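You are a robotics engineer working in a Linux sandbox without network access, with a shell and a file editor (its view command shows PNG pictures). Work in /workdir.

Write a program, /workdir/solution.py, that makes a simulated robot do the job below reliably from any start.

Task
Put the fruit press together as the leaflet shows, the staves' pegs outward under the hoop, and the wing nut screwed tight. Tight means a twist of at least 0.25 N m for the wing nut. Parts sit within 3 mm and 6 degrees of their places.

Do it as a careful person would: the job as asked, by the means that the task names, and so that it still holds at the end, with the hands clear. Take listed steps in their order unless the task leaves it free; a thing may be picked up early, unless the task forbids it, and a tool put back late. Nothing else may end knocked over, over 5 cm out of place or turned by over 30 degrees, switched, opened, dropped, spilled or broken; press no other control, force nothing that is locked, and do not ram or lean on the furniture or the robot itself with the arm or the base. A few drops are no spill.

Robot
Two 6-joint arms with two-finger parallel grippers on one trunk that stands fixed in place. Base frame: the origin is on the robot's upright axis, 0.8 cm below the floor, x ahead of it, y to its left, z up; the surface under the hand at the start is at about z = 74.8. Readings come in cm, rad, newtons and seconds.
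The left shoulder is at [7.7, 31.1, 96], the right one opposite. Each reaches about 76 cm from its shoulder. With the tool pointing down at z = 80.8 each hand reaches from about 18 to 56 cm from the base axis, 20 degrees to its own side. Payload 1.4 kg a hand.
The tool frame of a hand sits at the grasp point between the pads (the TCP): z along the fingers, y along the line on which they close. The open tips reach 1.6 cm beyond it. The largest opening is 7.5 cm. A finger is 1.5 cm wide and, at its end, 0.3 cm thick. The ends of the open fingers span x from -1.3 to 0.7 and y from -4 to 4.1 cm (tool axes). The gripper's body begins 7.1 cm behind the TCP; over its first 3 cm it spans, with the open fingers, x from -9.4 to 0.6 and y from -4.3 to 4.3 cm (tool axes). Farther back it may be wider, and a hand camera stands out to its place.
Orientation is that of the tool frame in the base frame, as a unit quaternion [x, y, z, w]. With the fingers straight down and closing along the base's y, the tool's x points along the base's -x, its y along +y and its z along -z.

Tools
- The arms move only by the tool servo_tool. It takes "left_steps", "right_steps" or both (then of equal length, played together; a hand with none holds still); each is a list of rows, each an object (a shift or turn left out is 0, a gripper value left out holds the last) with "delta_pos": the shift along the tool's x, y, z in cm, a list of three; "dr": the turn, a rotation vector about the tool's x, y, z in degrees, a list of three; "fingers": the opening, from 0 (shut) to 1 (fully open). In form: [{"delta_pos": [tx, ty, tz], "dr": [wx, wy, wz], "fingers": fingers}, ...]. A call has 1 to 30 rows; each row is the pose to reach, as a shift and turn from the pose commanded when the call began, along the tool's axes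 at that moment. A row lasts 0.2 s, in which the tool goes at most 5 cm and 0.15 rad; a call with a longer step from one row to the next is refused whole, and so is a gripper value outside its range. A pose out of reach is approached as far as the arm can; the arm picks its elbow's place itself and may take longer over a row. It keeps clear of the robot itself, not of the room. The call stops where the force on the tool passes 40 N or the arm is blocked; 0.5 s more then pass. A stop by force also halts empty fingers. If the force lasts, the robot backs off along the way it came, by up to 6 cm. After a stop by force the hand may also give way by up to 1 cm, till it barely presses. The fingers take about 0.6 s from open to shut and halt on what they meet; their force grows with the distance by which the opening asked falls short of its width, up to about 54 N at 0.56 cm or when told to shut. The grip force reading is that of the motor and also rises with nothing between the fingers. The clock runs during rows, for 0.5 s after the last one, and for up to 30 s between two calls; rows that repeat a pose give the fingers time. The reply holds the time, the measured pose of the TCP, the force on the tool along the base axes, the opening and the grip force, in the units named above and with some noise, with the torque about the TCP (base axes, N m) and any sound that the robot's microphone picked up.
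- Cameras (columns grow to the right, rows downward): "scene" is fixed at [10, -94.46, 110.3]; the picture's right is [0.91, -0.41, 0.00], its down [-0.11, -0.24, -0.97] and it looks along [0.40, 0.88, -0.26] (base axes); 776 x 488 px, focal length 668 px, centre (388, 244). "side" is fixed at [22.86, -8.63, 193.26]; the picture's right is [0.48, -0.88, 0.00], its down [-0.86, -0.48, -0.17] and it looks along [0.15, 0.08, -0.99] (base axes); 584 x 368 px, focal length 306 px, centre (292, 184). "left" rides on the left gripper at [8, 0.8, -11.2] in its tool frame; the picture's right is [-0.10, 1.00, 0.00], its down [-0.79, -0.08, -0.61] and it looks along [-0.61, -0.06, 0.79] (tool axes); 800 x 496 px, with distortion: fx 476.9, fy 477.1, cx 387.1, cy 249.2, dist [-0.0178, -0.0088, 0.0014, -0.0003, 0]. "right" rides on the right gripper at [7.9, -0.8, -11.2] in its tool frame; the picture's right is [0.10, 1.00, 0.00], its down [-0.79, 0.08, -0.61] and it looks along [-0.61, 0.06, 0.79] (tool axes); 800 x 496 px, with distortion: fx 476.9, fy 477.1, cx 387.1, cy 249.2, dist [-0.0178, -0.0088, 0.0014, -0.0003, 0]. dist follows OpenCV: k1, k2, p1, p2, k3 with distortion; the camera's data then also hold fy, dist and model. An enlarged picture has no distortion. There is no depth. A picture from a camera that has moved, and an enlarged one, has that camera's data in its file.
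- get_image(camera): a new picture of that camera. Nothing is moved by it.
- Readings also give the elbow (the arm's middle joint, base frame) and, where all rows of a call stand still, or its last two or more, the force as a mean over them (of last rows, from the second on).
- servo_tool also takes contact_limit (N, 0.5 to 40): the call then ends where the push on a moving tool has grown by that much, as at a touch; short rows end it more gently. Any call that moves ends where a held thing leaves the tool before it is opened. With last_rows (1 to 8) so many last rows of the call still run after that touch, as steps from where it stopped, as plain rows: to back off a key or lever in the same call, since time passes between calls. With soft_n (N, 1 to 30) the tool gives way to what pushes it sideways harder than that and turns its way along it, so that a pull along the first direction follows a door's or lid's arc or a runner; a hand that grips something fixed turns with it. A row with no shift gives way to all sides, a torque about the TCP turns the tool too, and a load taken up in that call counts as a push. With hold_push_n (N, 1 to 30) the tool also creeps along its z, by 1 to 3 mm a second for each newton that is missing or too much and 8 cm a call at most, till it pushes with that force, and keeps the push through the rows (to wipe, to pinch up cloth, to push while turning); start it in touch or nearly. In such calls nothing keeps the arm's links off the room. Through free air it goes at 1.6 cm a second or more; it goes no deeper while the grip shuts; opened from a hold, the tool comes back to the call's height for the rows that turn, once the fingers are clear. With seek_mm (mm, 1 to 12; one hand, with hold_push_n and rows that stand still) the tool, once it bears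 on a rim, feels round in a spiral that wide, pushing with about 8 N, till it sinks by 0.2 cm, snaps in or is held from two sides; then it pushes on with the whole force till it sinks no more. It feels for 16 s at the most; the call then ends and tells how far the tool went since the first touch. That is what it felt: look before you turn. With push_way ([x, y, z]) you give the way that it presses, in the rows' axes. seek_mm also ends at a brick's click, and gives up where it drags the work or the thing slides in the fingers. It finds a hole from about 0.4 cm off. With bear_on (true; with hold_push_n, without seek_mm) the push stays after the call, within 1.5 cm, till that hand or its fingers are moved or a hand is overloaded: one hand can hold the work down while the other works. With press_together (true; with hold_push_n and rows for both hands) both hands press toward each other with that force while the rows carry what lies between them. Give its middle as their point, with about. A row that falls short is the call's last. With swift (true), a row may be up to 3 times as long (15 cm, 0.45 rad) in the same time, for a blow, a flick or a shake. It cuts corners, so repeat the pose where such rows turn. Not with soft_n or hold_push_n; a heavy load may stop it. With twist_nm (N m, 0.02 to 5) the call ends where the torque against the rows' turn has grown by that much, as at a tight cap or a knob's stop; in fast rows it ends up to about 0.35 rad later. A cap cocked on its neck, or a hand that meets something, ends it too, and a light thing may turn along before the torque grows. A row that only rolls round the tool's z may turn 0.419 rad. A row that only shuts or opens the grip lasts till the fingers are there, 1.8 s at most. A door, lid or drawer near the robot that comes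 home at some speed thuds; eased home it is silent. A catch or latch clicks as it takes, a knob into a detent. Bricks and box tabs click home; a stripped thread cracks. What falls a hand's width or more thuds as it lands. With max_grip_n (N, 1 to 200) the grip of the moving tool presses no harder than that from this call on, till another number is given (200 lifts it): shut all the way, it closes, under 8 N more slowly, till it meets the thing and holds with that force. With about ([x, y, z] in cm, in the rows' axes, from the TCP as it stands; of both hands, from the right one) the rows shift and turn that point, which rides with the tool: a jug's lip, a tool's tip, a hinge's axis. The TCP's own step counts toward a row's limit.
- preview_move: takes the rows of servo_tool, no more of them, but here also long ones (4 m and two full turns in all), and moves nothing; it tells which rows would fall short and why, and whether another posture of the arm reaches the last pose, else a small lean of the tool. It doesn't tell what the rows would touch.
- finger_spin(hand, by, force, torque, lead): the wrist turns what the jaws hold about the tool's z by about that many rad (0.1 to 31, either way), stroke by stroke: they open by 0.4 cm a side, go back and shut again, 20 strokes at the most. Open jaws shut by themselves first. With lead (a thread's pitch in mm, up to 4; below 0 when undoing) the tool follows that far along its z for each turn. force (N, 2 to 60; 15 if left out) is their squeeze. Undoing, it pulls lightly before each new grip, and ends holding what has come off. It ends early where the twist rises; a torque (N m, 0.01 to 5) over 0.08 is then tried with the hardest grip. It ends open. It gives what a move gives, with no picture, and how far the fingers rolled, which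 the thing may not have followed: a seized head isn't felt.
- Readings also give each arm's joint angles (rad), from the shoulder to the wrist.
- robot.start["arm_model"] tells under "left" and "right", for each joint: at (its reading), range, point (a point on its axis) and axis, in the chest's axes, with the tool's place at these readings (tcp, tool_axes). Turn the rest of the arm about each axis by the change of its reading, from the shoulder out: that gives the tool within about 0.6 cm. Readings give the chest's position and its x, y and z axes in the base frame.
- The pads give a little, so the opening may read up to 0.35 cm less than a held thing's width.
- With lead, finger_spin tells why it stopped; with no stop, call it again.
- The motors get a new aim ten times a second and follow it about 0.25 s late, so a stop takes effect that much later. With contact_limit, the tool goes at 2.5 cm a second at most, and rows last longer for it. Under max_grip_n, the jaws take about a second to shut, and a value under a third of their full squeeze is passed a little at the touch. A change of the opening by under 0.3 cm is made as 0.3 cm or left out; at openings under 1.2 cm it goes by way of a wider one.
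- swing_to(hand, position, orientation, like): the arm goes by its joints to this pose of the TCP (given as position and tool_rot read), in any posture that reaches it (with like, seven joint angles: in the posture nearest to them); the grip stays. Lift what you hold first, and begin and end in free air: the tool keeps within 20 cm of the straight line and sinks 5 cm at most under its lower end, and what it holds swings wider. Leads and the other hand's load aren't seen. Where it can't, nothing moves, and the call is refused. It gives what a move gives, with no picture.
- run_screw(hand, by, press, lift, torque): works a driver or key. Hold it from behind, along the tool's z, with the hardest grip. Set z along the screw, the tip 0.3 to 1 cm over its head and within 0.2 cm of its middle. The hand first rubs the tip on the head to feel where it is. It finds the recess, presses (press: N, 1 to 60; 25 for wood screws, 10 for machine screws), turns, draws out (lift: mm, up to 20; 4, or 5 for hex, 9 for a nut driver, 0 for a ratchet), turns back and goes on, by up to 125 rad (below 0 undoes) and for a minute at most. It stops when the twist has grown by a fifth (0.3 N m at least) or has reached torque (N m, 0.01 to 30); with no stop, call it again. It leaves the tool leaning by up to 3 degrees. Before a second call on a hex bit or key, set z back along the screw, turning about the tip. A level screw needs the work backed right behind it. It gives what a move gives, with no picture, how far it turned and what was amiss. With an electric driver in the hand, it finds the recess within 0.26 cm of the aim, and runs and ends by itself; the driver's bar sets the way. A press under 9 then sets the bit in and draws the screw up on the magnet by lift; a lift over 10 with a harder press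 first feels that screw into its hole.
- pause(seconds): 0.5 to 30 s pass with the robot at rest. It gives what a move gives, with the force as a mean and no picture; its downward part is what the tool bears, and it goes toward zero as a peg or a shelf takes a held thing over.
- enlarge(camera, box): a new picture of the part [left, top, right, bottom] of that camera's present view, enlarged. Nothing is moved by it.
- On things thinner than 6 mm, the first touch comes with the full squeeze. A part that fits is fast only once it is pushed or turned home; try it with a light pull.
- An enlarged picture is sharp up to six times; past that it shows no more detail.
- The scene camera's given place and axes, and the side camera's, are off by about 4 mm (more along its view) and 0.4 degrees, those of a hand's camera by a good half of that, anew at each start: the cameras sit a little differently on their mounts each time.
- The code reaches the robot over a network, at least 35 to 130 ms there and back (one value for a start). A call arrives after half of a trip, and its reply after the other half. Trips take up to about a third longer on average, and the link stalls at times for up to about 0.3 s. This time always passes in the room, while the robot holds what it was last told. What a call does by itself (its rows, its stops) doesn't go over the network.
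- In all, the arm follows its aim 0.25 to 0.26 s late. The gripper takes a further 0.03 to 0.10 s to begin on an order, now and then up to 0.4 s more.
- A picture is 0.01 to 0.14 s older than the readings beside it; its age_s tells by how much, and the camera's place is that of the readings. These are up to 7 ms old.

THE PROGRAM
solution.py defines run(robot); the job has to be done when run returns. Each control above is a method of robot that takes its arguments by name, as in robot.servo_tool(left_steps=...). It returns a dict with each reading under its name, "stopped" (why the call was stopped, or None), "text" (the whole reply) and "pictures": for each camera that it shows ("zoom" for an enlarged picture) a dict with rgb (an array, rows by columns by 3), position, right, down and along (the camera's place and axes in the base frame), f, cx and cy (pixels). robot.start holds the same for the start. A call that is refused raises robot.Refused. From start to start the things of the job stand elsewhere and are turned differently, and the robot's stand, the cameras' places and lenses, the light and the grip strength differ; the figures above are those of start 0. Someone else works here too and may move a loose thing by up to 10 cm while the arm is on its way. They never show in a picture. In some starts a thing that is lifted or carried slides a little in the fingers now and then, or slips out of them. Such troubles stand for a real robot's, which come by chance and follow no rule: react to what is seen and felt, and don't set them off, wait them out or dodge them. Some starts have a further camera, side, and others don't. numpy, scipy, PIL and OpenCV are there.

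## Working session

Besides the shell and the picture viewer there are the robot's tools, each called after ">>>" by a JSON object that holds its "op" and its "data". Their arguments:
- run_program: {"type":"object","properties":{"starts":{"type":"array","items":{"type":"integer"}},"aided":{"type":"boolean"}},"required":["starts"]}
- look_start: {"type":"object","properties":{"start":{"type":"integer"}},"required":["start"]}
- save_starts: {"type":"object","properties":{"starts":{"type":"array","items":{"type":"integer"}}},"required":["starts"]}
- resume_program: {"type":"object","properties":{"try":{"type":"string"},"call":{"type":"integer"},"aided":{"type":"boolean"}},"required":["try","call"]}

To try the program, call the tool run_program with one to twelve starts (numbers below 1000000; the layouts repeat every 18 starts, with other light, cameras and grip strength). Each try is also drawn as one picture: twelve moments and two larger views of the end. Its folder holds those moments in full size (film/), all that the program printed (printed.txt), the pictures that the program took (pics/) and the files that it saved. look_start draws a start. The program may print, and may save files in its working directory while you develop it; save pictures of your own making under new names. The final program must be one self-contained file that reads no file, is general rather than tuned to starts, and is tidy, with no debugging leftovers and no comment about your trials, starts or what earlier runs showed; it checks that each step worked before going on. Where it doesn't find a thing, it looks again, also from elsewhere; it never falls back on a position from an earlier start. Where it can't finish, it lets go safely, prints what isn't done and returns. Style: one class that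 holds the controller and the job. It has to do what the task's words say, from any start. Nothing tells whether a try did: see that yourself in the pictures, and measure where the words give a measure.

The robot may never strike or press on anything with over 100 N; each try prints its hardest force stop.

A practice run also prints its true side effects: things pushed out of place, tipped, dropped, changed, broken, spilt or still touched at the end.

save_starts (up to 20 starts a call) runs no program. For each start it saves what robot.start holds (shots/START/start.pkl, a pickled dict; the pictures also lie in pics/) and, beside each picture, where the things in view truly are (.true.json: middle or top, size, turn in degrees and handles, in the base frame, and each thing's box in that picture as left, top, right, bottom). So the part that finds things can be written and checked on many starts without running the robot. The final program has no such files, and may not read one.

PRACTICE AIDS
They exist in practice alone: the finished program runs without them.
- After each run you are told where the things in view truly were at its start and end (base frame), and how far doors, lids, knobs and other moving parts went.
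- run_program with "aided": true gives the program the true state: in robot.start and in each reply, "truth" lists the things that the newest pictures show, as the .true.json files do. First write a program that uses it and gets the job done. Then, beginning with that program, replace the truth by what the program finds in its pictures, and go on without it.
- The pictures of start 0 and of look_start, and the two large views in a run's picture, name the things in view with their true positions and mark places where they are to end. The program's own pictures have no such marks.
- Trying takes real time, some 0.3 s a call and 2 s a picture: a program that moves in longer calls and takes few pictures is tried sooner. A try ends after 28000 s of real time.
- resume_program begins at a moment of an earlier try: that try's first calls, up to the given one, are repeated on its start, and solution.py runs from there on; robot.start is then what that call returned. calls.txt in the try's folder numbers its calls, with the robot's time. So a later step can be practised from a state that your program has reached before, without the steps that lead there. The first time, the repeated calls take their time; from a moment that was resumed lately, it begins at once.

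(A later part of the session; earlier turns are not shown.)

```bash
cd /workdir && cat src/i_plan.py; cat src/c_parts.py
```

```text
    # ------------------------------------------------------------ planning a carry

    def reach_costs(self, arm, sites, grips):
        """For each site (a part's last poses on its way there) and grip, how awkward that is."""
        low = np.einsum("sj,gjc->sgc", sites[:, -1, 2], grips.tools @ HAND_CORNERS.T).min(2)
        slant = 1 + sites[:, -1, 2] @ grips.tools[:, :, 2].T
        liked = 0.36 if grips is PAN.grips else 0
        costs = np.where((low > 0) & (slant < 1.05), grips.costs + 4 * np.abs(slant - liked), np.inf)
        for frames in (inverse(arm.base.pose) @ sites).swapaxes(0, 1):
            site, grip = np.nonzero(np.isfinite(costs))
            joints = backward(arm.chain, frames[site] @ grips.tools[grip]) - arm.offsets.local
            room = slack(arm.chain, joints)
            strain = 7 * np.maximum(0.18 - room, 0) + 0.05 * joints[:, 5] ** 2 + 0.17 * joints[:, 0] ** 2
            costs[site, grip] += np.where(room > 0.05, strain, np.inf)
        return costs

    def openings(self, arm, thing, site, tools, gap, obstacles):
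        """For grips of a part at a site, the best opening of the jaws and the room that it leaves."""
        part = SimpleNamespace(kind=thing.kind, pose=site[-1])
        empty = np.array([raised(site[-1], height) for height in (0, 1.5, HOVER)])
        empty, laden = (self.postures(arm, frames[:, None] @ tools).reshape(-1, 6)
                        for frames in (empty, site))
        carrying = self.clearance(arm, laden, gap - 0.2, obstacles).reshape(-1, len(tools)).min(0)
        gaps = np.minimum(gap + np.array([0.7, 1.3, 2.4]), FULL_GAP)
        rooms = np.array([self.clearance(arm, empty, opening, obstacles + [part])
                          .reshape(-1, len(tools)).min(0) for opening in gaps])
        best = (rooms + 0.03 * gaps[:, None]).argmax(0)
        return gaps[best], np.minimum(rooms.max(0), carrying)

    def crowding(self, arm, thing, site, reachable, obstacles):
        """For the grips that are in reach at a site, the cost of what stands in their way."""
        grips, costs = thing.kind.grips, np.zeros(len(reachable))
        for gap in set(grips.gaps[reachable]):
            chosen = reachable & (grips.gaps == gap)
            room = self.openings(arm, thing, site, grips.tools[chosen], gap, obstacles)[1]
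            costs[chosen] = np.where(room > 0.1, 4 * np.maximum(0.9 - room, 0) ** 2, np.inf)
        return costs

    def free_sites(self, thing, keep_off=(), rests=None):
        """Sites on the table where a part can be put down for a while, the roomiest first."""
        kind, sites = thing.kind, []
        spots = (CORNER + 3 * CELL * np.argwhere(self.table[::3, ::3, None] > 1 + kind.size)) * (1, 1, 0)
        room = self.table[cell_of(spots)[:2]]
        for other in [*self.scenery(thing, *self.arms), *keep_off]:
            for height in (0.5, 3):
                points = apply(inverse(other.pose), spots + height * UP)
                room = np.minimum(room, distance_to(other.kind.blocks, points))
        near, far = np.sort([length(spots - self.foot(arm)) for arm in self.arms], 0)
        aside = np.maximum(np.abs(spots[:, 1] - self.middle[1]) - 38, 0)
        handy, shared = 20 - 0.15 * np.abs(near - 33) - 0.3 * aside, 70 - 0.6 * far
        for k, rest in enumerate(rests or (kind.rests[:1] if upright(thing) else kind.rests)):
            spare = room - length(apply(rest, kind.outline)[:, :2]).max()
            for liking, count in ((handy, 5 if k else 15), (shared, 2 if k else 5)):
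                worth = (np.minimum(spare, 6) + liking) * (spare > 1.5) * (near < 50 + kind.size)
                for _ in range(count):
                    if worth.any():
                        spot = spots[worth.argmax()]
                        worth *= np.interp(length(spots - spot), (5.9, 6, 40), (0, 0.88, 1))
                        sites += [over(pose(spot) @ turn(angle) @ rest) for angle in circle(12)]
        return sites

    def plan(self, thing, goals, stops, *left_out):
        """The first carry of the cheapest way to one of the goals, perhaps by some stops."""
        grips = thing.kind.grips
        starts = [over(thing.pose @ twin) for twin in thing.kind.twins]
        obstacles, sites = self.scenery(thing, *left_out, *self.arms), np.array(starts + goals + stops)
        costs = np.stack([self.reach_costs(arm, sites, grips) for arm in self.arms], 1)
        for hand, arm in enumerate(self.arms):
            far = length(np.array(goals)[:, -1, :3, 3] - self.foot(arm))
            if np.ptp(far) < 13:
                costs[len(starts):len(starts + goals), hand] += 0.5 * (far.max() - far)[:, None]
        costs += 2 * thing.fumbled * self.chance.random(costs.shape[1:])
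        checked = set()
        while len(checked) < 160:
            total, steps = cheapest_chain(costs.reshape(len(sites), -1), len(starts), len(goals))
            steps = [(site, *divmod(choice, len(grips.gaps))) for site, choice in steps]
            unchecked = {step[:2] for step in steps} - checked
            if not unchecked:
                break
            for site, hand in unchecked:
                extra = self.crowding(self.arms[hand], thing, sites[site],
                                      np.isfinite(costs[site, hand]), obstacles)
                extra[np.isfinite(extra)] *= site < len(starts + goals)
                costs[site, hand] += extra
            checked |= unchecked
        if unchecked or not steps:
            return SimpleNamespace(cost=np.inf)
        (start, hand, grip), (end, _, _) = steps[:2]
        text = [(self.arms[h].name[0], sites[s][-1][:2, 3].round(0).tolist(), round(np.arccos(-(sites[s][-1] @ grips.tools[g])[2, 2].clip(-1, 1)) / DEG), float(grips.gaps[g])) for s, h, g in steps]  # DEV
        return SimpleNamespace(arm=self.arms[hand], thing=thing, twin=thing.kind.twins[start],
                               text=text,  # DEV
                               grip=grips.tools[grip], gap=grips.gaps[grip], site=sites[end],
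                               goal=end - len(starts) if len(steps) == 2 else None, cost=total)

    def best_carry(self, things, goals):
        """The carry that best gets one of some parts toward one of the goals."""
        carries = [self.plan(thing, goals, []) for thing in things]
        for thing in things:
            if min(carry.cost for carry in carries) > 2.5 * CARRY_COST:
                carries.append(self.plan(thing, goals, self.free_sites(thing)))
        carry = min(carries, key=lambda carry: carry.cost)
        if np.isinf(carry.cost):
            return None
        self.note("plan", carry.thing.kind.name, round(carry.cost, 1), carry.text)  # DEV
        return carry
# ---------------------------------------------------------------- the things on the table

def both(size):
    return -size, size


def rectangle(x, y, z):
    return [(x, y, z), (-x, y, z), (-x, -y, z), (x, -y, z)]


def rest_poses(shape, twins):
    """The ways in which a shape can lie on the table, upright first; its origin is its middle."""
    planes, rests = ConvexHull(shape.corners).equations, []
    for plane in sorted(planes, key=lambda plane: (plane[2] > -0.9999, -plane[3])):
        up, height = -plane[:3], -plane[3]
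        rest = raised(inverse(facing((0, 0, 0), up, Y if abs(up[1]) < 0.7 else X)), height)
        sole = apply(inverse(rest), [(0.08 * height + 0.05) * level(angle) for angle in circle(8)])
        steady = (sole @ planes[:, :3].T + planes[:, 3]).max() < 1e-6
        if steady and all(old[2, :3] @ twin[:3, :3] @ up < 0.97 for old in rests for twin in twins):
            rests.append(rest)
    return rests


def grips_for(pinches, twins):
    """All ways to hold a part: the tool's pose in its axes, the jaws' gap and a cost."""
    jaws = {}
    for (point, axis, gap, cost), twin, sign in itertools.product(pinches, twins, (-1, 1)):
        frame = twin @ facing(point, X if axis is UP else -UP, sign * axis)
        jaws[tuple(frame[:3, 1::2].round(3).flat)] = frame, gap, cost
    slants = [turn(angle, Y) @ pose(-PAD) for angle in circle(36)]
    tools = np.array([frame @ slant for frame, _, _ in jaws.values() for slant in slants])
    gaps, costs = (np.repeat([jaw[k] for jaw in jaws.values()], len(slants)) for k in (1, 2))
    return SimpleNamespace(tools=tools, gaps=gaps, costs=costs)


def make_kind(name, stuff, solids, blocks, pinches=(), twins=(), mass=0.0, spacing=0.25):
    """A kind of thing. A pinch is a point, the way that the jaws close, their gap and a cost."""
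    shape, twins = make_shape(solids, spacing), np.array([np.eye(4), *twins])
    some = spread_out(shape.points, 3 * spacing)
    return SimpleNamespace(
        name=name, stuff=stuff, shape=shape, blocks=blocks, twins=twins, mass=mass, riders=(),
        grips=grips_for(pinches, twins[:4]),
        rests=rest_poses(shape, twins) if mass else [np.eye(4)], size=length(shape.corners).max(),
        outline=shape.points[some], outward=unit(shape.sides[some].sum(1)))


PAD = np.array([-0.35, 0, 0.75])
FLIPS = [turn(np.pi, axis) for axis in (X, Y, UP)]
FLOOR, SLOT_TOP, SPINDLE_TOP, PITCH = 3.0, 4.4, 15.0, 0.175
PLATE_MIDDLE = np.array([0, 2.3, 0.95])


def pan_kind():
    solids = [lathe([(9.36, 2.52), (9.6, 4.16), (9.22, 4.16), (9.1, FLOOR)], 64, RED),
              lathe([(0.6, FLOOR), (0.6, 14.82), (0.48, 14.94)], 16, STEEL),
              box(both(4.56), both(0.1), (FLOOR, 3.94), RED),
              box(both(1.65), (-12.15, -9.3), (2.52, 2.88), RED)]
    solids += [box((k * 1.36, k * 1.65), (-12.15, -9.3), (2.88, 3.91), RED) for k in (-1, 1)]
    corner = [(4.98, 1.92), (6.69, 1.92), (6.69, 2.77), (6.09, 3.37), (4.88, 2.16)]
    socket = [box(xs, both(1.92), (FLOOR, 4.35), MIRROR, STEEL) for xs in ((4.98, 5.31), (6.36, 6.69))]
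    socket.append(prism(corner, FLOOR, 4.35, MIRROR, STEEL))
    solids += [placed(turn(angle), solid) for angle in circle(8) for solid in socket]
    blocks = [column(9.6, (0, FLOOR)), column(9.6, (0, 4.2), 0.4), column(7, (0, SLOT_TOP), 2),
              column(0.6, (0, SPINDLE_TOP)), block(both(1.65), (-12.2, -9.4), (2.5, 4))]
    pinches = [(5.5 * UP, level(angle), 1.2, 0) for angle in circle(24)[:12]]
    return make_kind("pan", RED, solids, blocks, pinches, spacing=0.4)


def plate_kind():
    outline = [4.87 * level(angle)[:2] for angle in np.linspace(0.051, np.pi - 0.051, 25)]
    outline += [(-0.74, 0.25), (-0.74, 0.73), (0.74, 0.73), (0.74, 0.25)]
    handle = both(0.67), (1.36, 4.24), (1.37, 3.54)
    solids = [prism(outline, 0.03, 1.37, DARKWOOD), box(*handle, DARKWOOD)]
    blocks = [block(both(x), (0.25, y), (0, 1.4)) for x, y in ((4.8, 2.2), (4, 3.7), (2.6, 4.8))]
    blocks = np.array(blocks + [block(*handle)]) - np.r_[PLATE_MIDDLE, np.zeros(5)]
    pinches = [((0, 0.7, 2), X, 1.4, 0), ((0, 1.4, 2), X, 1.4, 0.3), ((0, 0.5, 2), Y, 2.9, 1)]
    return make_kind("half plate", DARKWOOD, [placed(pose(-PLATE_MIDDLE), s) for s in solids],
                     blocks, pinches, mass=0.04)


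def beech_kind():
    pinches = [((0, 2.3, 1.3), X, 2.2, 0), ((0, 0, 1.3), X, 2.2, 0), ((0, 0, 1.1), Y, 7, 4),
               ((0.3, 0, 0), UP, 4, 0), ((0.3, 2.3, 0), UP, 4, 0.5)]
    return make_kind("beech block", BEECH, [box(both(1.07), both(3.46), both(1.94), BEECH)],
                     [block(both(1.1), both(3.5), both(2))], pinches, FLIPS, 0.045)


def drilled_kind():
    half = [0.68 * level(angle)[:2] for angle in np.linspace(np.pi / 2, -np.pi / 2, 11)]
    half += [(0, -1.68), (3.97, -1.68), (3.97, 1.68), (0, 1.68)]
    solids = [placed(turn(angle), prism(half, -1.75, 1.75, BEECH)) for angle in circle(2)]
    pinches = [((0, 0, 0.6), Y, 3.4, 0), ((2.8, 0, 0.6), Y, 3.4, 1), ((1.8, 0.5, 0), UP, 3.6, 0)]
    return make_kind("drilled block", BEECH, solids, [block(both(4), both(1.7), both(1.8))],
                     pinches, FLIPS, 0.065)


def stave_kind():
    solids = [loft([rectangle(1.89, 0.5, -4.96), rectangle(1.89, 0.5, 4.37),
                    rectangle(1.65, 0.29, 4.92)], OAK),
              placed(pose((0, 0, 1.73), rot(X * np.pi / 2)),
                     lathe([(0.33, 0.5), (0.33, 1.32)], 12, PEG))]
    blocks = [block(both(1.9), both(0.5), both(5)), block(both(0.33), (-1.35, 0), (1.4, 2.1))]
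    pinches = [((0, 0, 3.5), Y, 1, 0), ((0, 0, 3.5), X, 3.8, 1.5), ((0, 0, 0), X, 3.8, 1.5)]
    pinches += [((0, y, 1), X, 3.8, 2) for y in both(0.7)]
    return make_kind("stave", OAK, solids, blocks, pinches, mass=0.03)


def hoop_kind():
    lugs = [((k * 6.9, k * 9.57), both(0.68), both(0.76)) for k in (-1, 1)]
    solids = [lathe([(6.68, -0.78), (7.04, -0.78), (7.04, 0.78), (6.68, 0.78)], 64, BAND, True)]
    solids += [box(*lug, BAND, STEEL) for lug in lugs]
    blocks = [column(7.04, both(0.8), 0.36)] + [block(*lug) for lug in lugs]
    pinches = [((8.4, 0, z), Y, 1.4, 2 * z) for z in (0.25, 0.6)]
    return make_kind("hoop", BAND, solids, blocks, pinches, FLIPS, 0.2, 0.35)


def disc_kind():
    profile = [(0.64, -0.56), (2.69, -0.56), (2.69, 0.45), (2.59, 0.55), (0.64, 0.55)]
    twins = [turn(angle) @ flip for angle in circle(24) for flip in (np.eye(4), FLIPS[0])]
    return make_kind("disc", BLACK, [lathe(profile, 36, BLACK, True)], [column(2.7, both(0.6))],
                     [((0, 0, z), Y, 5.4, z) for z in (0.45, 0.75)], twins[1:], 0.19, 0.2)


def nut_kind():
    wing = loft([[(x, -y, low), (x, y, low), (x, y, low + 1.5), (x, -y, low + 1.5)]
                 for x, y, low in ((1.2, 0.59, -0.9), (4.37, 0.43, -0.11))], GLOSS)
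    hub = lathe([(0.63, -1.47), (1.41, -1.47), (1.41, 0.7), (1.3, 0.86), (0.63, 0.86)], 24, GLOSS, True)
    blocks = [column(1.4, (-1.5, 0.9)), block(both(4.4), both(0.55), (-0.9, 1.4))]
    pinches = [((0, 0, -0.1), level(flat * DEG), 2.8, cost) for flat, cost in ((67.5, 0), (112.5, 0.8))]
    return make_kind("wing nut", RED, [hub, wing, placed(FLIPS[2], wing)], blocks,
                     pinches, FLIPS[2:], 0.12, 0.2)


def rack_kind():
    ys, zs = [-5.49, -4.09, -2.91, 2.91, 4.09, 5.49], (0, 1.32)
    xs = [-13] + [6.2 * k + x for k in (-1.5, -0.5, 0.5, 1.5) for x in both(1.98)] + [13]
    solids = [box(both(13), ys[i:i + 2], zs, BEECH) for i in (0, 2, 4)]
    solids += [box(xs[j:j + 2], ys[i:i + 2], zs, BEECH) for i in (1, 3) for j in range(0, 10, 2)]
    solids.append(box(both(12), both(4.5), (0, 0.4), BEECH))
    return make_kind("rack", BEECH, solids, [block(both(13), both(5.5), (0, 1.4))], spacing=0.6)


def leaflet_kind():
    """The leaflet's board, with its origin in the middle of its lower edge."""
    board = both(21), (0, 30), (-0.4, 0)
    kind = make_kind("leaflet", PAPER, [box(*board, PAPER)], [block(*board[:2], (-20, 0))], spacing=1)
    kind.rests = [raised(turn(60 * DEG, X), 0.4)]
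    return kind


PAN, PLATE, BLOCK, DRILLED = pan_kind(), plate_kind(), beech_kind(), drilled_kind()
STAVE, HOOP, DISC, NUT = stave_kind(), hoop_kind(), disc_kind(), nut_kind()
RACK, LEAFLET = rack_kind(), leaflet_kind()
```

```bash
cd /workdir && cat src/g_motion.py
```

```text
    # ------------------------------------------------------------ moving

    def postures(self, arm, tools):
        """The joint readings at which the tool truly has these poses."""
        joints = backward(arm.chain, inverse(arm.base.pose) @ tools)
        return joints - self.bend(arm, joints - arm.offsets.local)

    def tools(self, arm, joints):
        return arm.base.pose @ forward(arm.chain, joints + self.bend(arm, joints))

    def bodies(self, arm, joints):
        """An arm's hand and links as they stand in a posture."""
        moves = arm.base.pose @ link_moves(arm.chain, joints + self.bend(arm, joints))
        links = [altered(link, pose=moves[link.link] @ link.local) for link in arm.links]
        return [altered(arm, pose=moves[5] @ arm.chain.tool), *links]

    def clearance(self, arm, joints, gap, obstacles, carried=None):
        """For each posture, the room around the arm and what it carries (points in tool axes)."""
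        middles, radii = arm_balls(arm.chain, joints + self.bend(arm, joints), gap, carried)
        middles = apply(arm.base.pose, middles)
        distances = np.minimum(middles - self.space[0], self.space[1] - middles).min(-1)
        low, high = middles.min((0, 1)), middles.max((0, 1))
        for thing in obstacles:
            origin, reach = thing.pose[:3, 3], thing.kind.size + 4
            if length(np.clip(origin, low, high) - origin) < reach + 4:
                near = length(middles - origin) < reach + radii
                if near.any():
                    distances[near] = np.minimum(distances[near], distance_to(
                        thing.kind.blocks, apply(inverse(thing.pose), middles[near])))
        return (distances - radii).min(1)

    def room(self, arm, joints):
        """The clearance of an arm as it now is, with its load, at these postures."""
        carried = apply(arm.load.local, arm.load.kind.outline) if arm.load else None
        return self.clearance(arm, joints, arm.gap, self.scenery(arm, arm.load), carried)

    def play(self, arm, commands, gap=None, **options):
        """Sends joint commands as rows. Tells whether the arm did them all."""
        for first in range(0, len(commands), 20):
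            chunk = commands[first:first + 20]
            rows = [{"delta_pos": step[:3, 3].tolist(), "dr": (rotvec(step[:3, :3]) / DEG).tolist()}
                    for step in inverse(forward(arm.chain, arm.command)) @ forward(arm.chain, chunk)]
            if gap is not None:
                rows[0]["fingers"] = float(np.clip(gap / FULL_GAP, 0, 1))
            self.read(self.robot.servo_tool(**{arm.name + "_steps": rows}, **options))
            arm.command = chunk[-1]
            self.trace(arm, chunk)  # DEV
            if self.reply["stopped"] or "out of reach" in self.reply["text"]:
                self.note("STOPPED", self.reply["stopped"], [l for l in self.reply["text"].splitlines() if "reach" in l], arm.joints.round(2), level=0)  # DEV
                for each in self.arms:
                    each.command, each.in_step = each.joints, False
                return False
        return True

    def sag(self, arm, joints):
        """What the command has to add so that the arm bears its load and exerts its force."""
        torques = np.zeros_like(joints) + 0.01 * arm.force @ jacobian(arm.chain, arm.joints)[:3]
        if arm.load:
            weight = 5, arm.load.kind.mass, apply(arm.chain.tool, arm.load.local[:3, 3])
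            torques -= weight_torques(arm.chain, joints, [weight])
        return torques / STIFFNESS

    def follow(self, arm, path, pace=1.0, rest=2, free=True, **options):
        """Goes through postures, with each joint's command ahead by its friction.

        The friction is learnt from where moves through free air end.
        """
        path = np.vstack([arm.joints, path])
        fine = along(path, np.linspace(0, len(path) - 1, 24 * len(path)))
        sag = self.sag(arm, fine)
        leads = [np.clip(arm.command - arm.joints - sag[0], *arm.friction)]
        for step in np.diff(fine, axis=0):
            leads.append(np.clip(leads[-1] + 15 * step, *arm.friction))
        commands = np.vstack([arm.command, fine + sag + leads])
        commands = np.clip(commands, *(arm.chain.limits + (0.005, -0.005)).T)
        done = self.play(arm, paced(arm.chain, commands, pace, rest), **options)
        if done and free and rest:
            arm.friction += 0.2 * (leads[-1] == arm.friction) * np.clip(fine[-1] - arm.joints, -0.01, 0.01)
            arm.in_step &= np.abs(fine[-1] - arm.joints).max() < 0.04
        self.note("   follow", arm.name, ((arm.joints - fine[-1]) * 1000).round(0), (leads[-1] * 1000).round(0), (arm.pose - self.tools(arm, fine[-1]))[:3, 3].round(2), level=3)  # DEV
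        return done

    def line(self, arm, *tools):
        """The postures along straight lines from where the tool is through these poses."""
        return self.postures(arm, straight([arm.pose, *tools]))

    def get_in_step(self, arm):
        """After a stop the commanded pose isn't known; a swing in free air sets it anew."""
        if not arm.in_step:
            joints = arm.joints + self.sag(arm, arm.joints)
            self.note('swing', arm.name)  # DEV
            target = self.chest @ forward(arm.chain, joints)
            try:
                self.read(self.robot.swing_to(
                    hand=arm.name, position=target[:3, 3].tolist(),
                    orientation=Rotation.from_matrix(target[:3, :3]).as_quat().tolist(),
                    like=self.reply[arm.name + "_joint angles"]))
            except self.robot.Refused as error:
                self.note("swing refused", error)  # DEV
                return
            arm.command, arm.in_step = joints, not self.reply["stopped"]

    def route(self, arm, goal):
        """A short path to a posture that keeps well clear of everything, or None."""
        ends = np.array([arm.joints, goal])
        low, high = (arm.chain.limits + (0.05, -0.05)).T
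        rooms, places = self.room(arm, ends), forward(arm.chain, ends)
        lifts = [backward(arm.chain, np.array([raised(place, h) for h in (0, 4, 8, 13, 20)]))
                 for place in places]
        vias = np.array(list(itertools.product(*lifts)))
        stations = np.concatenate([np.linspace(k, k + 1, n, endpoint=False)
                                   for k, n in enumerate((7, 16, 7))])
        for noise in (None, 0, 0.25, 0.2, 0.12, 0.3, 0.12, 0.06):
            if noise:
                vias = best[1:3] + noise * self.chance.normal(size=(30, 2, 6)) * self.chance.random((30, 2, 1))
                vias[0] = best[1:3]
            paths = np.array([[ends[0], *np.clip(pair, np.maximum(low, (-9, -9, 0.6, -9, 0, -9)), high), goal]
                              for pair in (vias[:1] if noise is None else vias)])
            joints = np.array([along(path, stations) for path in paths])
            room = self.room(arm, joints.reshape(-1, 6)).reshape(len(paths), -1)
            tools = forward(arm.chain, joints)
            distance, angle = apart(tools[:, :, None], places)
            wanted = np.minimum((0.8 * rooms + 0.15 * (distance + 10 * angle)).min(2), 3)
            lack = np.maximum(wanted - room, -12 * slack(arm.chain, joints)).max(1, initial=0)
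            choice = np.argmin(row_counts(tools).sum(1) + 15 * lack + 30 * lack ** 2)
            best = paths[choice]
            if lack[choice] < (0.01 if noise is None else 0.3):
                break
        self.note("   route", noise, lack[choice].round(2), room[choice].min().round(2), rooms.round(1), level=3)  # DEV
        return best[1:] if room[choice].min() > min(rooms[0], max(rooms[1], -0.5), 1.1) - 0.3 else None

    def travel(self, arm, goal, **options):
        self.get_in_step(arm)
        path = self.route(arm, goal)
        return path is not None and self.follow(arm, path, **options)

    def approach(self, arm, goal, **options):
        """Travels to a posture, after the other arm has got out of the way."""
        self.park(self.other(arm), self.bodies(arm, goal))
        return self.travel(arm, goal, **options)

    def set_gap(self, arm, gap, rows=3, **options):
        return self.play(arm, np.tile(arm.command, (rows, 1)), gap, **options)

    def relax(self, arm):
        """Takes the strain off an arm, so that it doesn't spring when it lets go."""
        self.play(arm, paced(arm.chain, np.array([arm.command, arm.joints]), 0.5, 0))

    def foot(self, arm):
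        """The point at the table's level about which an arm swings."""
        return apply(arm.base.pose, arm.chain.points[0]) * (1, 1, 0)

    def nearer_arm(self, frame):
        return min(self.arms, key=lambda arm: length(frame[:3, 3] - self.foot(arm)))

    def other(self, arm):
        return self.arms[arm is self.arms[0]]

    def viewpoints(self, arm, point, distances, slants=(0.2, 0.45, 0.7, 0.95)):
        """Postures in which the hand's camera sees a point past the fingers, and their costs."""
        tools = np.array([pose(point) @ turn(azimuth) @ turn(np.pi - slant, X) @ pose(-UP * distance)
                          for azimuth in circle(16) for slant in slants for distance in distances])
        tools = (tools[:, None] @ np.array([turn(roll) for roll in circle(16)])
                 @ turn(-0.27, X) @ inverse(arm.camera.local)).reshape(-1, 4, 4)
        joints = self.postures(arm, tools)
        good = (slack(arm.chain, joints) > 0.08) & (tools[:, 2, 3] > 19) & (tools[:, 0, 3] > 24)
        good &= (joints[:, 1] > -0.9) & (joints[:, 2] < 2.5) & (tools[:, 1, 3] * -arm.side < 58)
        return joints[good], 3 * (1 + tools[good, 2, 2]) + 0.04 * length(tools[good, :3, 3] - point)

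    def go_to_best(self, arm, joints, costs, **options):
        """Travels to the cheapest of some postures that has room."""
        joints = joints[np.argsort(costs)[:120]]
        return len(joints) and any(self.travel(arm, goal, **options)
                                   for goal in joints[self.room(arm, joints) > 3][:3])

    def park(self, arm, keep_off=()):
        """Takes an arm aside and up, with its camera on the pan unless it has to swing farther out."""
        joints, _ = self.viewpoints(arm, apply(self.pan.pose, 8 * UP), (45, 53, 61, 69), (0.5, 0.75, 0.95, 1.1))
        home = np.array([30, -44 * arm.side, 34])
        costs = length(self.tools(arm, joints)[:, :3, 3] - home) + 4 * np.abs(joints[:, 5])
        joints, costs = np.vstack([joints, joints - 0.5 * np.eye(6)[0]]), np.r_[costs, costs + 30]
        costs += 15 * np.maximum(6.5 - self.clearance(arm, joints, arm.gap, keep_off), 0)
        if length(joints[costs < costs.min() + 5] - arm.joints).min() > 0.1:
            self.go_to_best(arm, joints, costs, rest=0)

    def look(self, arm, point, earlier=(), distance=33):
        """A view of a point by a hand's camera, from another posture than the earlier ones."""
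        joints, costs = self.viewpoints(arm, point, (distance, distance + 6, distance + 12))
        costs += 0.6 * length(joints - arm.joints)
        for posture in earlier:
            costs += 3 * np.exp(-length(joints - posture) ** 2)
        self.go_to_best(arm, joints, costs, gap=None if arm.load else FULL_GAP)
        return self.picture(arm.name)
```

```bash
cd /workdir && cat src/f_state.py
```

```text
class Press:
    """The controller and the job."""

    # ------------------------------------------------------------ what is known

    def __init__(self, robot):
        self.robot, self.reply = robot, robot.start
        self.chance = np.random.default_rng(0)
        self.nodes, self.things, self.cameras = [], [], {}
        self.doubt = np.zeros((0, 0))
        self.chest = pose(robot.start["chest position"], np.array(robot.start["chest axes"]).T)
        self.arms = [self.make_arm("left", -1), self.make_arm("right", 1)]
        for name, picture in robot.start["pictures"].items():
            if name not in self.cameras:
                self.cameras[name] = self.add(raised(camera_pose(picture), -TABLE_HEIGHT), None,
                                              [0.6] * 3 + [0.008] * 3)
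        heights = [node.slot.start + 2 for node in self.nodes
                   if node.parent is None and node.local.ndim == 2]
        self.doubt[np.ix_(heights, heights)] += 0.8 ** 2
        self.trunk = SimpleNamespace(pose=self.arms[0].base.local, kind=make_kind(
            "trunk", BLACK, [box(*TRUNK, BLACK)], [block(*np.add(TRUNK, both(1)))], spacing=5))
        self.table_tones = dict.fromkeys(self.cameras, np.array([2.96, -0.15, -0.23], np.float32))
        for kind in [PAN, RACK, LEAFLET, DRILLED, HOOP, DISC, NUT] + [PLATE, BLOCK] * 2 + [STAVE] * 8:
            self.things.append(self.add(np.eye(4), None, np.ones(6), kind=kind, lost=True, fit=None,
                                        unseen=0, fumbled=0, mended=0, peg=0, leeway=0.72))
        self.pan, self.table = self.things[0], np.zeros(CELLS[:2])
        self.middle = (CORNER + CELL * CELLS / 2) * (1, 1, 0)
        self.space = self.middle + FIRST_SPACE
        self.read(robot.start)

    def make_arm(self, name, side):
        """An arm, with the ways in which it may truly stand otherwise than it reads."""
        start = self.robot.start
        chain = make_chain(start["arm_model"][name])
        arm = SimpleNamespace(
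            name=name, side=side, chain=chain, joints=chain.at, command=chain.at, in_step=True,
            gap=-1.0, load=None, links=[], force=np.zeros(3), friction=np.outer((-1, 1), FRICTION),
            base=self.add(raised(self.chest, -TABLE_HEIGHT), None, [0.8, 0.5, 0.5, 0.008, 0.015, 0.008]),
            offsets=self.add(np.zeros(6), None, [0.012] * 3 + [0.045] * 3),
            flex=self.add(np.array([0, 0.04, 0.1, 0.4, 0.5, 0]) * DEG, None,
                          np.array([0.001, 0.04, 0.08, 0.3, 0.4, 0.1]) * DEG),
            play=self.add(np.zeros(6), None, PLAY))
        for link, begin, end, radius in chain.rods:
            span = -0.8 * radius, length(end - begin) + 0.8 * radius
            kind = make_kind("link", BLACK, [lathe([(radius, z) for z in span], 8, BLACK)],
                             [column(radius, span)], spacing=3)
            arm.links.append(SimpleNamespace(kind=kind, link=link,
                                             local=facing(begin, end - begin, (0.3, 0.5, 0.8))))
        mount = inverse(self.reading(start, name)) @ camera_pose(start["pictures"][name])
        arm.camera = self.cameras[name] = self.add(mount, arm, [0.2] * 3 + [0.004] * 3)
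        return arm

    def add(self, local, parent, spread, **more):
        """Adds six unknowns to the filter: a pose against a parent, or a plain vector."""
        first = len(self.doubt)
        node = SimpleNamespace(local=local, parent=parent, slot=slice(first, first + 6), **more)
        self.nodes.append(node)
        self.doubt = np.pad(self.doubt, (0, 6))
        self.loosen(node, spread)
        return node

    def loosen(self, node, spread, about=None):
        """Allows that a node has moved by about so much; it turns about a point of its parent."""
        shifts = np.diag(spread) if about is None else lever(node.local[:3, 3] - about) * spread
        self.doubt[node.slot, node.slot] += shifts @ shifts.T

    def attach(self, thing, parent, frame, spread):
        """Starts afresh on a thing: it is at frame and moves with parent."""
        self.doubt[thing.slot], self.doubt[:, thing.slot] = 0, 0
        thing.parent, thing.unseen = parent, 0
        thing.local = frame if parent is None else inverse(parent.pose) @ frame
        self.loosen(thing, spread)
        self.locate(thing)

    def locate(self, node):
        """Works out a node's pose, and how that depends on the unknowns."""
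        frame, node.slopes = np.eye(4), np.zeros((6, len(self.doubt)))
        if node.parent is not None:
            frame = node.parent.pose
            node.slopes = lever(frame[:3, :3] @ node.local[:3, 3]) @ node.parent.slopes
        node.slopes[:, node.slot] = np.kron(np.eye(2), frame[:3, :3])
        node.pose = frame @ node.local

    def bend(self, arm, joints):
        """By how much the joints truly stand beyond their readings."""
        return arm.offsets.local + arm.play.local + arm.flex.local * weight_torques(arm.chain, joints)

    def refresh(self):
        for arm in self.arms:
            self.locate(arm.base)
            base, joints = arm.base.pose, arm.joints + self.bend(arm, arm.joints)
            moves = base @ link_moves(arm.chain, joints)
            arm.pose = moves[5] @ arm.chain.tool
            for link in arm.links:
                link.pose = moves[link.link] @ link.local
            by_joint = np.kron(np.eye(2), base[:3, :3]) @ jacobian(arm.chain, joints)
            arm.slopes = lever(arm.pose[:3, 3] - base[:3, 3]) @ arm.base.slopes
            arm.slopes[:, arm.offsets.slot] = arm.slopes[:, arm.play.slot] = by_joint
            arm.slopes[:, arm.flex.slot] = by_joint * weight_torques(arm.chain, arm.joints)
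        for node in [*self.cameras.values(), *self.things]:
            self.locate(node)

    @staticmethod
    def reading(reply, name):
        return pose(reply[name + "_position"],
                    Rotation.from_quat(reply[name + "_tool_rot"]).as_matrix())

    def read(self, reply):
        """Takes over the readings of a reply."""
        self.reply = reply
        for arm in self.arms:
            joints = backward(arm.chain, inverse(self.chest) @ self.reading(reply, arm.name))
            kept, arm.joints = np.exp(-np.abs(joints - arm.joints).max() / 0.6), joints
            arm.play.local = arm.play.local * kept
            self.doubt[arm.play.slot] *= kept
            self.doubt[:, arm.play.slot] *= kept
            self.loosen(arm.play, PLAY * np.sqrt(1 - kept ** 2))
            if abs(reply[arm.name + "_width"] - arm.gap) > 0.015:
                arm.gap = reply[arm.name + "_width"]
                arm.kind = SimpleNamespace(shape=gripper_shape(arm.gap, arm.side), size=15,
                                           blocks=HAND_BLOCKS)
        self.refresh()

    def of_kind(self, kind):
        return [thing for thing in self.things if thing.kind is kind]

    def known(self):
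        """The things whose places are known."""
        return [thing for thing in self.things
                if not thing.lost and not (thing.parent is self.pan and self.pan.lost)]

    def scenery(self, *left_out):
        """All that may stand in the way, the robot included."""
        things = self.known() + [self.trunk]
        things += [body for arm in self.arms if not among(arm, left_out) for body in [arm] + arm.links]
        return [thing for thing in things if not among(thing, left_out)]

    # ------------------------------------------------------------ seeing

    def in_front_of(self, camera, *left_out):
        return self.scenery(camera.parent, *left_out) + [camera.parent] * bool(camera.parent)

    def view_of(self, name, picture):
        view = make_view(picture)
        tone = table_tone(view.image)
        if tone is not None:
            self.table_tones[name] = tone
        return self.posed(altered(view, camera=self.cameras[name], table=self.table_tones[name],
                                  reply=self.reply))

    def posed(self, view):
        """Notes in a view where its camera and the robot's links are."""
        view.pose = view.camera.pose
        view.robot = [altered(body) for body in self.in_front_of(view.camera, *self.things)]
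        return view

    def picture(self, name):
        return self.view_of(name, self.robot.get_image(camera=name)["pictures"][name])

    def close_up(self, name, point, height):
        """An enlarged view, some cm high, about a point; None where the camera can't see that."""
        whole = self.robot.start["pictures"][name]
        size = np.array(whole["rgb"].shape[1::-1])
        lens = SimpleNamespace(pose=self.cameras[name].pose, f=whole["f"], size=size,
                               centre=np.array([whole["cx"], whole["cy"]]))
        pixel, depth = project(lens, point)
        if depth < 5 or not inside(lens, pixel):
            return None
        half = size * np.clip(height * lens.f / depth / size[1], 1 / 6, 0.9) / 2
        middle = np.clip(pixel, half, size - half)
        window = np.rint(np.r_[middle - half, middle + half]).astype(int).tolist()
        return self.view_of(name, self.robot.enlarge(camera=name, box=window)["pictures"]["zoom"])

    def draw(self, view, *left_out):
        view.pose = view.camera.pose
        return render(view, self.in_front_of(view.camera, *left_out), blank(view))

    def against(self, thing, camera):
        """The doubt about a thing's pose against a camera, and how it is tied to the unknowns."""
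        slopes = thing.slopes - lever(thing.pose[:3, 3] - camera.pose[:3, 3]) @ camera.slopes
        return slopes @ self.doubt @ slopes.T + np.diag([1e-4] * 3 + [1e-7] * 3), self.doubt @ slopes.T

    def match(self, view, thing, edges):
        """Fits a thing's edges in a view, as far off as the filter allows."""
        view.pose = view.camera.pose
        doubt, ties = self.against(thing, view.camera)
        return altered(fit_edges(view, thing.pose, edges, doubt), doubt=doubt, ties=ties)

    def learn(self, fit):
        """The filter's update for a fit."""
        gain = fit.ties @ inverse(np.eye(6) + fit.information @ fit.doubt)
        change, settled = gain @ fit.pull, gain @ fit.information @ fit.ties.T
        self.doubt -= (settled + settled.T) / 2
        for node in self.nodes:
            step = change[node.slot]
            node.local = nudged(node.local, step) if node.local.ndim == 2 else node.local + step
        self.refresh()

    def observe(self, view, last=None):
        """Learns from all that shows in a view. Each thing gets its fit, or None if it is hidden."""
        for rough in (True, True, False):
            drawing, fits = self.draw(view), []
            shown = [(thing, visible_edges(view, drawing, thing)) for thing in self.known()]
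            shown.sort(key=lambda pair: (pair[0] is last, -len(pair[1].points)))
            before = self.doubt.copy()
            for thing, edges in shown:
                thing.fit = self.match(view, thing, edges) if len(edges.points) > 20 else None
                if thing.fit and thing.fit.support > FOUND:
                    self.learn(thing.fit)
                    fits.append(length(thing.fit.step[:3]) + 4 * length(thing.fit.step[3:]))
            if not rough or max(fits, default=0) < 0.5:
                break
            self.doubt += 0.15 * (before - self.doubt)
        for thing, _ in shown:
            if thing.fit and thing.fit.weight > 0.15:
                thing.unseen = thing.unseen + 1 if thing.fit.support < 0.3 else 0
        self.posed(view)
        self.note("   fits", [(t.kind.name[:3], round(float(t.fit.support), 2), round(float(t.fit.weight), 2)) for t, _ in shown if t.fit and t.parent is None and (t is self.pan or t.fit.support < 0.5)], level=3)  # DEV
        self.debug(view)  # DEV
```

```bash
cd /workdir && sed -n '/^def arm_balls/,$p' src/e_arm.py; grep -n "HAND_CORNERS" -A2 src/e_arm.py | head -8
```

```text
def arm_balls(chain, joints, gap, carried):
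    """Middles and radii of balls that fill an arm, in the chest's axes, for a list of postures."""
    finger = FINGER_BALLS + (0, gap / 2, 0, 0)
    hand = np.vstack([finger, finger * (1, -1, 1, 1), PALM_BALLS])
    if carried is not None:
        hand = np.vstack([hand, np.pad(carried, ((0, 0), (0, 1)))])
    groups = [(5, apply(chain.tool, hand[:, :3]), hand[:, 3])]
    for link, start, end, radius in chain.rods[1:]:
        count = int(length(end - start) / radius) + 2
        groups.append((link, np.linspace(start, end, count), np.full(count, radius)))
    moves = link_moves(chain, joints).swapaxes(-1, -2)
    middles = [points @ moves[:, link, :3, :3] + moves[:, link, 3:, :3] for link, points, _ in groups]
    return np.concatenate(middles, 1), np.concatenate([radii for _, _, radii in groups])


def along(path, stations):
    """Points of a path at fractional indices."""
    return np.stack([np.interp(stations, np.arange(len(path)), track) for track in path.T], -1)


def straight(frames):
    """Poses on straight lines through frames, without the first."""
    poses = []
    for start, end in zip(frames, frames[1:]):
        step = difference(end, start)
        count = int(length(step[:3]) / 1.5 + length(step[3:]) / 0.15) + 1
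        poses += [nudged(start, step * (k + 1) / count) for k in range(count)]
    return np.array(poses)


def row_counts(tools):
    """How many rows the tool needs from each pose to the next."""
    distance, angle = apart(tools[..., 1:, :, :], tools[..., :-1, :, :])
    return np.maximum(distance / 4.5, angle / 0.14)


def paced(chain, commands, pace, rest):
    """Rows along commands that speed up to pace, slow down and then rest."""
    gone = np.r_[0, np.cumsum(row_counts(forward(chain, commands)) + 1e-9)]
    speeds = [1]
    while pace * sum(speeds) < gone[-1] or len(speeds) < 2:
        ramp = np.arange(1, len(speeds) + 2)
        speeds = np.minimum(np.minimum(ramp / 1.5, (ramp[::-1] - 0.5) / 3), 1)
    times = np.r_[np.cumsum(speeds) / sum(speeds), np.ones(rest)] * gone[-1]
    return along(commands, np.interp(times, gone, np.arange(len(gone))))


# ---------------------------------------------------------------- the job

TABLE_HEIGHT = 74.3
FRICTION = np.array([0.009, 0.023, 0.015, 0.020, 0.009, 0.014])
STIFFNESS = np.array([80, 80, 80, 10, 10, 10])
PLAY = np.array([1, 1.5, 2, 3, 3, 3]) * 1e-3
FOUND = 0.5
HOVER = 4.5
FIRST_SPACE = np.array([(-99, -60, 10), (45, 60, 199)])
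CARRY_COST = 4
SHIFT = np.array([0.3, 0.3, 0.03, 0.005, 0.005, 0.05])
SLIDE = np.array([0.2, 0.02, 0.2, 0.003, 0.05, 0.003])
DROP = np.array([0.15, 0.15, 0.2, 0.03, 0.03, 0.03])


def seats_for(kind, frames, depth, entry=(0, 0, 0), drop=0.55):
    """Places in the pan. A part comes from entry's side, goes down by depth and may end by a drop."""
    return [SimpleNamespace(kind=kind, local=frame, depth=depth, entry=entry, drop=drop)
            for frame in frames]


def round_spindle(count, position):
    return [turn(angle) @ pose(position) for angle in circle(count)]


STAVE_SEATS = seats_for(STAVE, round_spindle(8, (0, -5.84, 8)), 1.4, (0, -2.5, 1))
HOOP_SEATS = seats_for(HOOP, [pose(10.88 * UP)], 2.9, drop=1.9)
LEAFLET_STEPS = [
    seats_for(PLATE, round_spindle(2, PLATE_MIDDLE + FLOOR * UP), 1.4, (0, 2.5, 1)),
    seats_for(BLOCK, round_spindle(2, (1.9, 0, 6.4)), 2.2, (2, 0, 1)),
    seats_for(DRILLED, [pose(10.2 * UP)], 6.6),
    STAVE_SEATS,
    HOOP_SEATS,
    seats_for(DISC, round_spindle(12, 12.6 * UP), 3.0)]
NUT_SEATS = seats_for(NUT, round_spindle(12, 15.75 * UP), 0.75, drop=0.3)
NUT_HOME, FIRST_STROKE, NUT_TWIST = 14.7, 0.8, 0.6


def over(frame, entry=(0, 0, 0), height=HOVER):
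    """A site: the way down to a pose, which may be entered from beside (in the part's axes)."""
    return np.array([raised(frame, height) @ pose(entry), raised(frame, height), frame])


def upright(thing):
    return (thing.pose @ thing.kind.twins)[:, 2, 2].max() > 0.95


def sliding(shift):
    return np.array([pose(part * shift) for part in np.linspace(0, 1, 7)[1:]])


def end_grips(thing, toward):
    """Ways to pinch a part's top at the end that points toward the arm, unless that is a wedge."""
    frame = inverse(thing.pose) @ turn(heading(-toward))
    points = apply(inverse(frame), thing.kind.shape.points)
    ahead, aside, height = points[points[:, 2] > points[:, 2].max() - 1].T
    tools, gaps, costs = [], [], []
    for depth, slant, roll in itertools.product((1.5, 2.2, 3), np.arange(0.3, 1.3, 0.02), (0, -0.4, 0.4)):
        wide, narrow = (aside[ahead < ahead.min() + depth - less] for less in (0, 0.7))
        pad = ahead.min() + depth - 0.7, wide.min() + np.ptp(wide) / 2, height.max() - 0.25
        tools.append(frame @ pose(pad) @ turn(np.pi - slant, Y) @ turn(roll) @ pose(-PAD))
        gaps.append(np.ptp(wide))
        costs.append(6 * abs(roll) + 3 - depth if gaps[-1] < min(np.ptp(narrow) + 1, 6) else np.inf)
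    return SimpleNamespace(tools=np.array(tools), gaps=np.array(gaps), costs=np.array(costs))


def swivels(thing):
    """Pushes of a fingertip that turn a long part by one of its ends."""
    middle = thing.pose[:3, 3] * (1, 1, 0)
    outline = apply(thing.pose, thing.kind.outline) - middle
    main = np.linalg.svd(outline * (1, 1, 0))[2][0]
    for axis, angle in itertools.product((main, -main), (0.7, -0.7, 1, -1, 1.3, -1.3)):
        half, way = (outline @ axis).max(), np.cross(UP, axis) * np.sign(angle)
        end, pivot = outline[outline @ axis > half - 1.6], pose(middle - 0.5 * half * axis)
        touch = middle + (half - 0.9) * axis + ((end @ way).min() - 0.2) * way + 0.8 * end[:, 2].mean() * UP
        moves = np.array([pivot @ turn(part) @ inverse(pivot) for part in np.linspace(0, angle, 7)[1:]])
        tips = [touch - 1.8 * way, touch, *moved(moves, touch)]
        yield SimpleNamespace(tips=tips + [tips[-1] - 1.5 * unit(tips[-1] - tips[-2])],
                              moves=moves, force=np.zeros(3))


def pulls(thing, toward):
    """Pushes of a fingertip that draw a part along: inside the hoop, or on a top too low to tip."""
    outline, heights = apply(thing.pose, thing.kind.outline), np.arange(0, 11, 0.1)
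    for distance, swerve, aside in itertools.product((9, 6, 3), circle(16), (0, -2.6, 2.6)):
        way, touch, press = rot(swerve * UP) @ toward, apply(thing.pose, aside * X) * (1, 1, 0), 6
        plumb = apply(inverse(thing.pose), touch + np.outer(heights, UP))
        depths = -distance_to(thing.kind.blocks, plumb)
        touch[2] = heights[depths > 0].max(initial=0)
        if thing.kind is HOOP and not aside:
            touch, press = touch + 5.2 * way + 0.55 * UP, 0
        elif depths.max() < 0.35 or ((outline - touch) @ way).max() < 1.2 * touch[2]:
            continue
        tips = [touch + 1.5 * UP, touch, *moved(sliding(distance * way), touch)]
        yield SimpleNamespace(tips=tips + [tips[-1] + 1.5 * UP], moves=sliding(distance * way),
                              force=0.4 * press * way - press * UP)


def pressing(hoop):
    """The push of a fingertip on the hoop's higher lug."""
    touch = apply(hoop.pose, 8.2 * np.sign(hoop.pose[2, 0]) * X) + 0.8 * UP
    return SimpleNamespace(tips=[touch + height * UP for height in (2.5, 0.4, -0.2, 2.5)],
                           moves=[np.eye(4)], force=-4 * UP)


def cheapest_chain(costs, starts, goals):
    """The cheapest carries, as (site, grip) for each taking and putting, with their total cost.

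    costs is by site and grip; the first sites are the starts and the next ones the goals.
    """
    totals, layers, best = np.where(np.arange(len(costs)) < starts, 0, np.inf), [], (np.inf, [])
    for _ in range(4):
        taking = totals[:, None] + costs
        putting = taking.min(0) + costs + CARRY_COST
        layers.append((taking.argmin(0), putting.argmin(1)))
        totals = putting.min(1)
        site, steps = starts + totals[starts:starts + goals].argmin(), []
        if totals[site] < best[0]:
            best = totals[site], steps
            for sources, grips in reversed(layers):
                steps[:0] = [(sources[grips[site]], grips[site]), (site, grips[site])]
                site = steps[0][0]
    return best


class Stuck(Exception):
    """The job can't go on."""


def among(thing, things):
    return any(thing is other for other in things)


9:HAND_CORNERS = np.array([(x, side * y, z, 1) for side in (-1, 1) for x, y, z in (
10-    (0.6, 0, 1.6), (-1, 0, 1.5), (0.6, 4.5, -5.8), (-9.4, 4.5, -5.6), (10, 1.5, -12))])
11-HAND_BLOCKS = [block((-9.4, 0.7), both(6.2), (-9, -4.6)), block((-5.4, 0.7), both(5.5), (-4.6, -1)),
--
114:    corners = (forward(chain, joints[close]) @ HAND_CORNERS.T).swapaxes(-1, -2)[..., :3]
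115-    shoulder = distance_to([column(0, (-8, 8))], corners - chain.points[0])
116-    body = np.minimum(distance_to([block(*TRUNK)], corners) - 0.7, shoulder - 8)
```

```bash
cd /workdir && cat tools/virt.py; cat exp/t_virt.py; cat py
```

```text
"""a kinematic stand-in for the robot"""
from dev import *
def virtual(P):
    e=SPOTS[0,P.table[cell_of(P.middle)[0]]>-1,1]; P.space=P.middle+FIRST_SPACE; P.space[0,1:]=min(P.space[0,1],*e),-.4; P.space[1,1]=max(P.space[1,1],*e); P.moves=0; P.out=[]
    for a in P.arms: a.kind.blocks=HAND_BLOCKS
    for t in P.things: t.peg=1; t.unseen=0; t.leeway=.72; t.mended=0
    def follow(arm,path,gap=None,**k):
        if gap is not None: arm.gap=gap
        path=np.vstack([arm.joints,path]); fine=along(path,np.linspace(0,len(path)-1,max(30,len(path))))
        s=slack(arm.chain,fine).min()
        if s<0.0: P.out.append('SLACK%.2f(%s)'%(s,sys._getframe(1).f_code.co_name+'<'+sys._getframe(2).f_code.co_name))
        o=P.other(arm); sp=P.space; P.space=sp+[[-99],[99]]; c=P.clearance(arm,fine,arm.gap,[o]+o.links).min(); P.space=sp
        if c<1.5: P.note('CLOSE',c,arm.name,P.tools(arm,path[-1])[:3,3].round(),path[-1].round(1),o.pose[:3,3].round(),o.joints.round(1),level=0)
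        if c<1.5: P.out.append('OTHER%.1f(%s)'%(c,sys._getframe(1).f_code.co_name+'<'+sys._getframe(2).f_code.co_name))
        arm.joints=arm.command=path[-1]; P.refresh(); P.moves+=1; return True
    P.follow=follow
    take=P.take
    def _take(c):
        P.carry=c; r=take(c); P.out.append('%s%s%s'%(c.arm.name[0].upper(),c.thing.kind.name[:2],'%d'%c.cost if r else '!FAIL')); return r
    P.take=_take
    def set_gap(arm,gap,*a,**k): arm.gap=P.carry.gap-.1 if gap==0 else gap; return True
    P.set_gap=set_gap; P.relax=lambda a:None; P.watch=lambda *a,**k:True
    route=P.route
    def _route(arm,goal):
        r=route(arm,goal)
        if r is None: o=P.other(arm); P.note('NOROUTE',arm.name,P.room(arm,np.array([arm.joints,goal])),P.tools(arm,goal)[:3,3].round(),goal.round(1),o.pose[:3,3].round(),o.joints.round(1),level=0); P.out.append('NOROUTE(%s)'%sys._getframe(2).f_code.co_name)
        return r
    P.route=_route
    release=P.release
    def _release(c,parent):
        P.bring(c.arm,raised(c.thing.pose,.33)[None]); release(c,parent)
    P.release=_release
    def drag(c,place):
        P.bring(c.arm,pose(place,P.pan.pose[:3,:3])[None]); P.attach(P.pan,None,P.pan.pose,SHIFT); c.arm.load=None; c.arm.gap=4
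        P.follow(c.arm, P.line(c.arm, raised(c.arm.pose, HOVER))); P.out.append('pan@%d,%d'%tuple(place[:2]))
    P.drag=drag
    def again(t): t.lost=False; P.out.append('NUDGED')
    P.find_again=again
    return P
def fixed(f):
    P,views=found(f); L=int(f.split('start')[1])
    if L!=49:
        for t,s in zip(P.of_kind(STAVE),[t for t in true_things(P,L) if t.kind is STAVE]): t.local=s.pose; t.lost=False
    P.refresh(); return virtual(P)
def job(P):
    P.draw_pan_near()
    P.build_up()
    nut=P.of_kind(NUT)[0]
    for _ in range(5):
        c=P.deliver([nut],[P.site_of(s,P.pan.pose) for s in NUT_SEATS])
        if c: break
    P.insert(c,NUT_SEATS[c.goal]); P.bring(c.arm,P.on_spindle(nut,[.4,.8])); P.release(c,P.pan)
    for _ in range(3):
        c=P.next_stroke(nut); P.take(c); P.out[-1]+='/%.1f'%c.angle; P.bring(c.arm,P.on_spindle(nut,np.linspace(0,c.angle,14),-.33)); P.release(c,P.pan)

def pool():
    f='/workdir/tmp/pool.pkl'
    if not os.path.exists(f):
        D={}
        for p in sorted(glob.glob('/workdir/tmp/fd_*.pkl')):
            P=fixed(p.split('fd_')[1][:-4]); o=origin(P)
            for t in P.known():
                gap=min(distance_to(u.kind.blocks,apply(inverse(u.pose)@t.pose,t.kind.outline)).min() for u in P.known() if u is not t)
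                D.setdefault(t.kind.name,[]).append((*(t.pose[:2,3]-o),gap,P.table[cell_of(t.pose[:3,3])[:2]]))
        pickle.dump(D,open(f,'wb'))
    return pickle.load(open(f,'rb'))
def origin(P): return np.array([SPOTS[P.table[:,cell_of(P.middle)[1]]>0,0,0].min(),P.pan.pose[1,3]])
def scrambled(seed):
    F=sorted(glob.glob('/workdir/tmp/fd_*.pkl')); P=fixed(F[seed%len(F)].split('fd_')[1][:-4]); D=pool(); r=np.random.default_rng(seed); o=origin(P)
    parts=[t for t in P.things if t.kind.mass]
    for t in parts: t.lost=True
    P.pan.local=P.pan.local@turn(r.choice([0,1,2,3])*np.pi/2+r.uniform(-.3,.3)); P.refresh()
    for t in parts:
        for k in range(3000):
            d=D[t.kind.name]; xy=o+d[r.integers(len(d))][:2]+r.uniform(-3,3,2)*(1+k/500)
            t.local=pose((*xy,0))@turn(r.uniform(0,7))@t.kind.rests[0]; P.locate(t)
            gap=min(distance_to(u.kind.blocks,apply(inverse(u.pose)@t.pose,t.kind.outline)).min() for u in P.known())
            if gap>np.percentile([x[2] for x in d],10) and P.table[cell_of(t.pose[:3,3])[:2]]>max(2,min(x[3] for x in d)) and xy[0]>21 and length(t.pose[:3,3]-P.foot(P.nearer_arm(t.pose)))<69: break
        t.lost=False
    return P
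from virt import *
import traceback
VERB[0]=int(os.environ.get('V',-1))
for f in sys.argv[1:]:
    P=scrambled(int(f)) if f.isdigit() else fixed(f); t=time.time(); p0=P.pan.pose[:2,3].round()
    try: job(P)
    except Stuck as e: P.out.append('STUCK '+str(e))
    except Exception: traceback.print_exc()
    print('S'+f if f.isdigit() else 'L%d'%(int(f.split('start')[1])%18),p0,'%ds'%(time.time()-t),' '.join(P.out),flush=True)
#!/bin/bash
export PYTHONPATH=$PYTHONPATH:/workdir/tools OMP_NUM_THREADS=1 OPENBLAS_NUM_THREADS=1
rm -f /workdir/tmp/a.jpg
exec python3 "$@"
```

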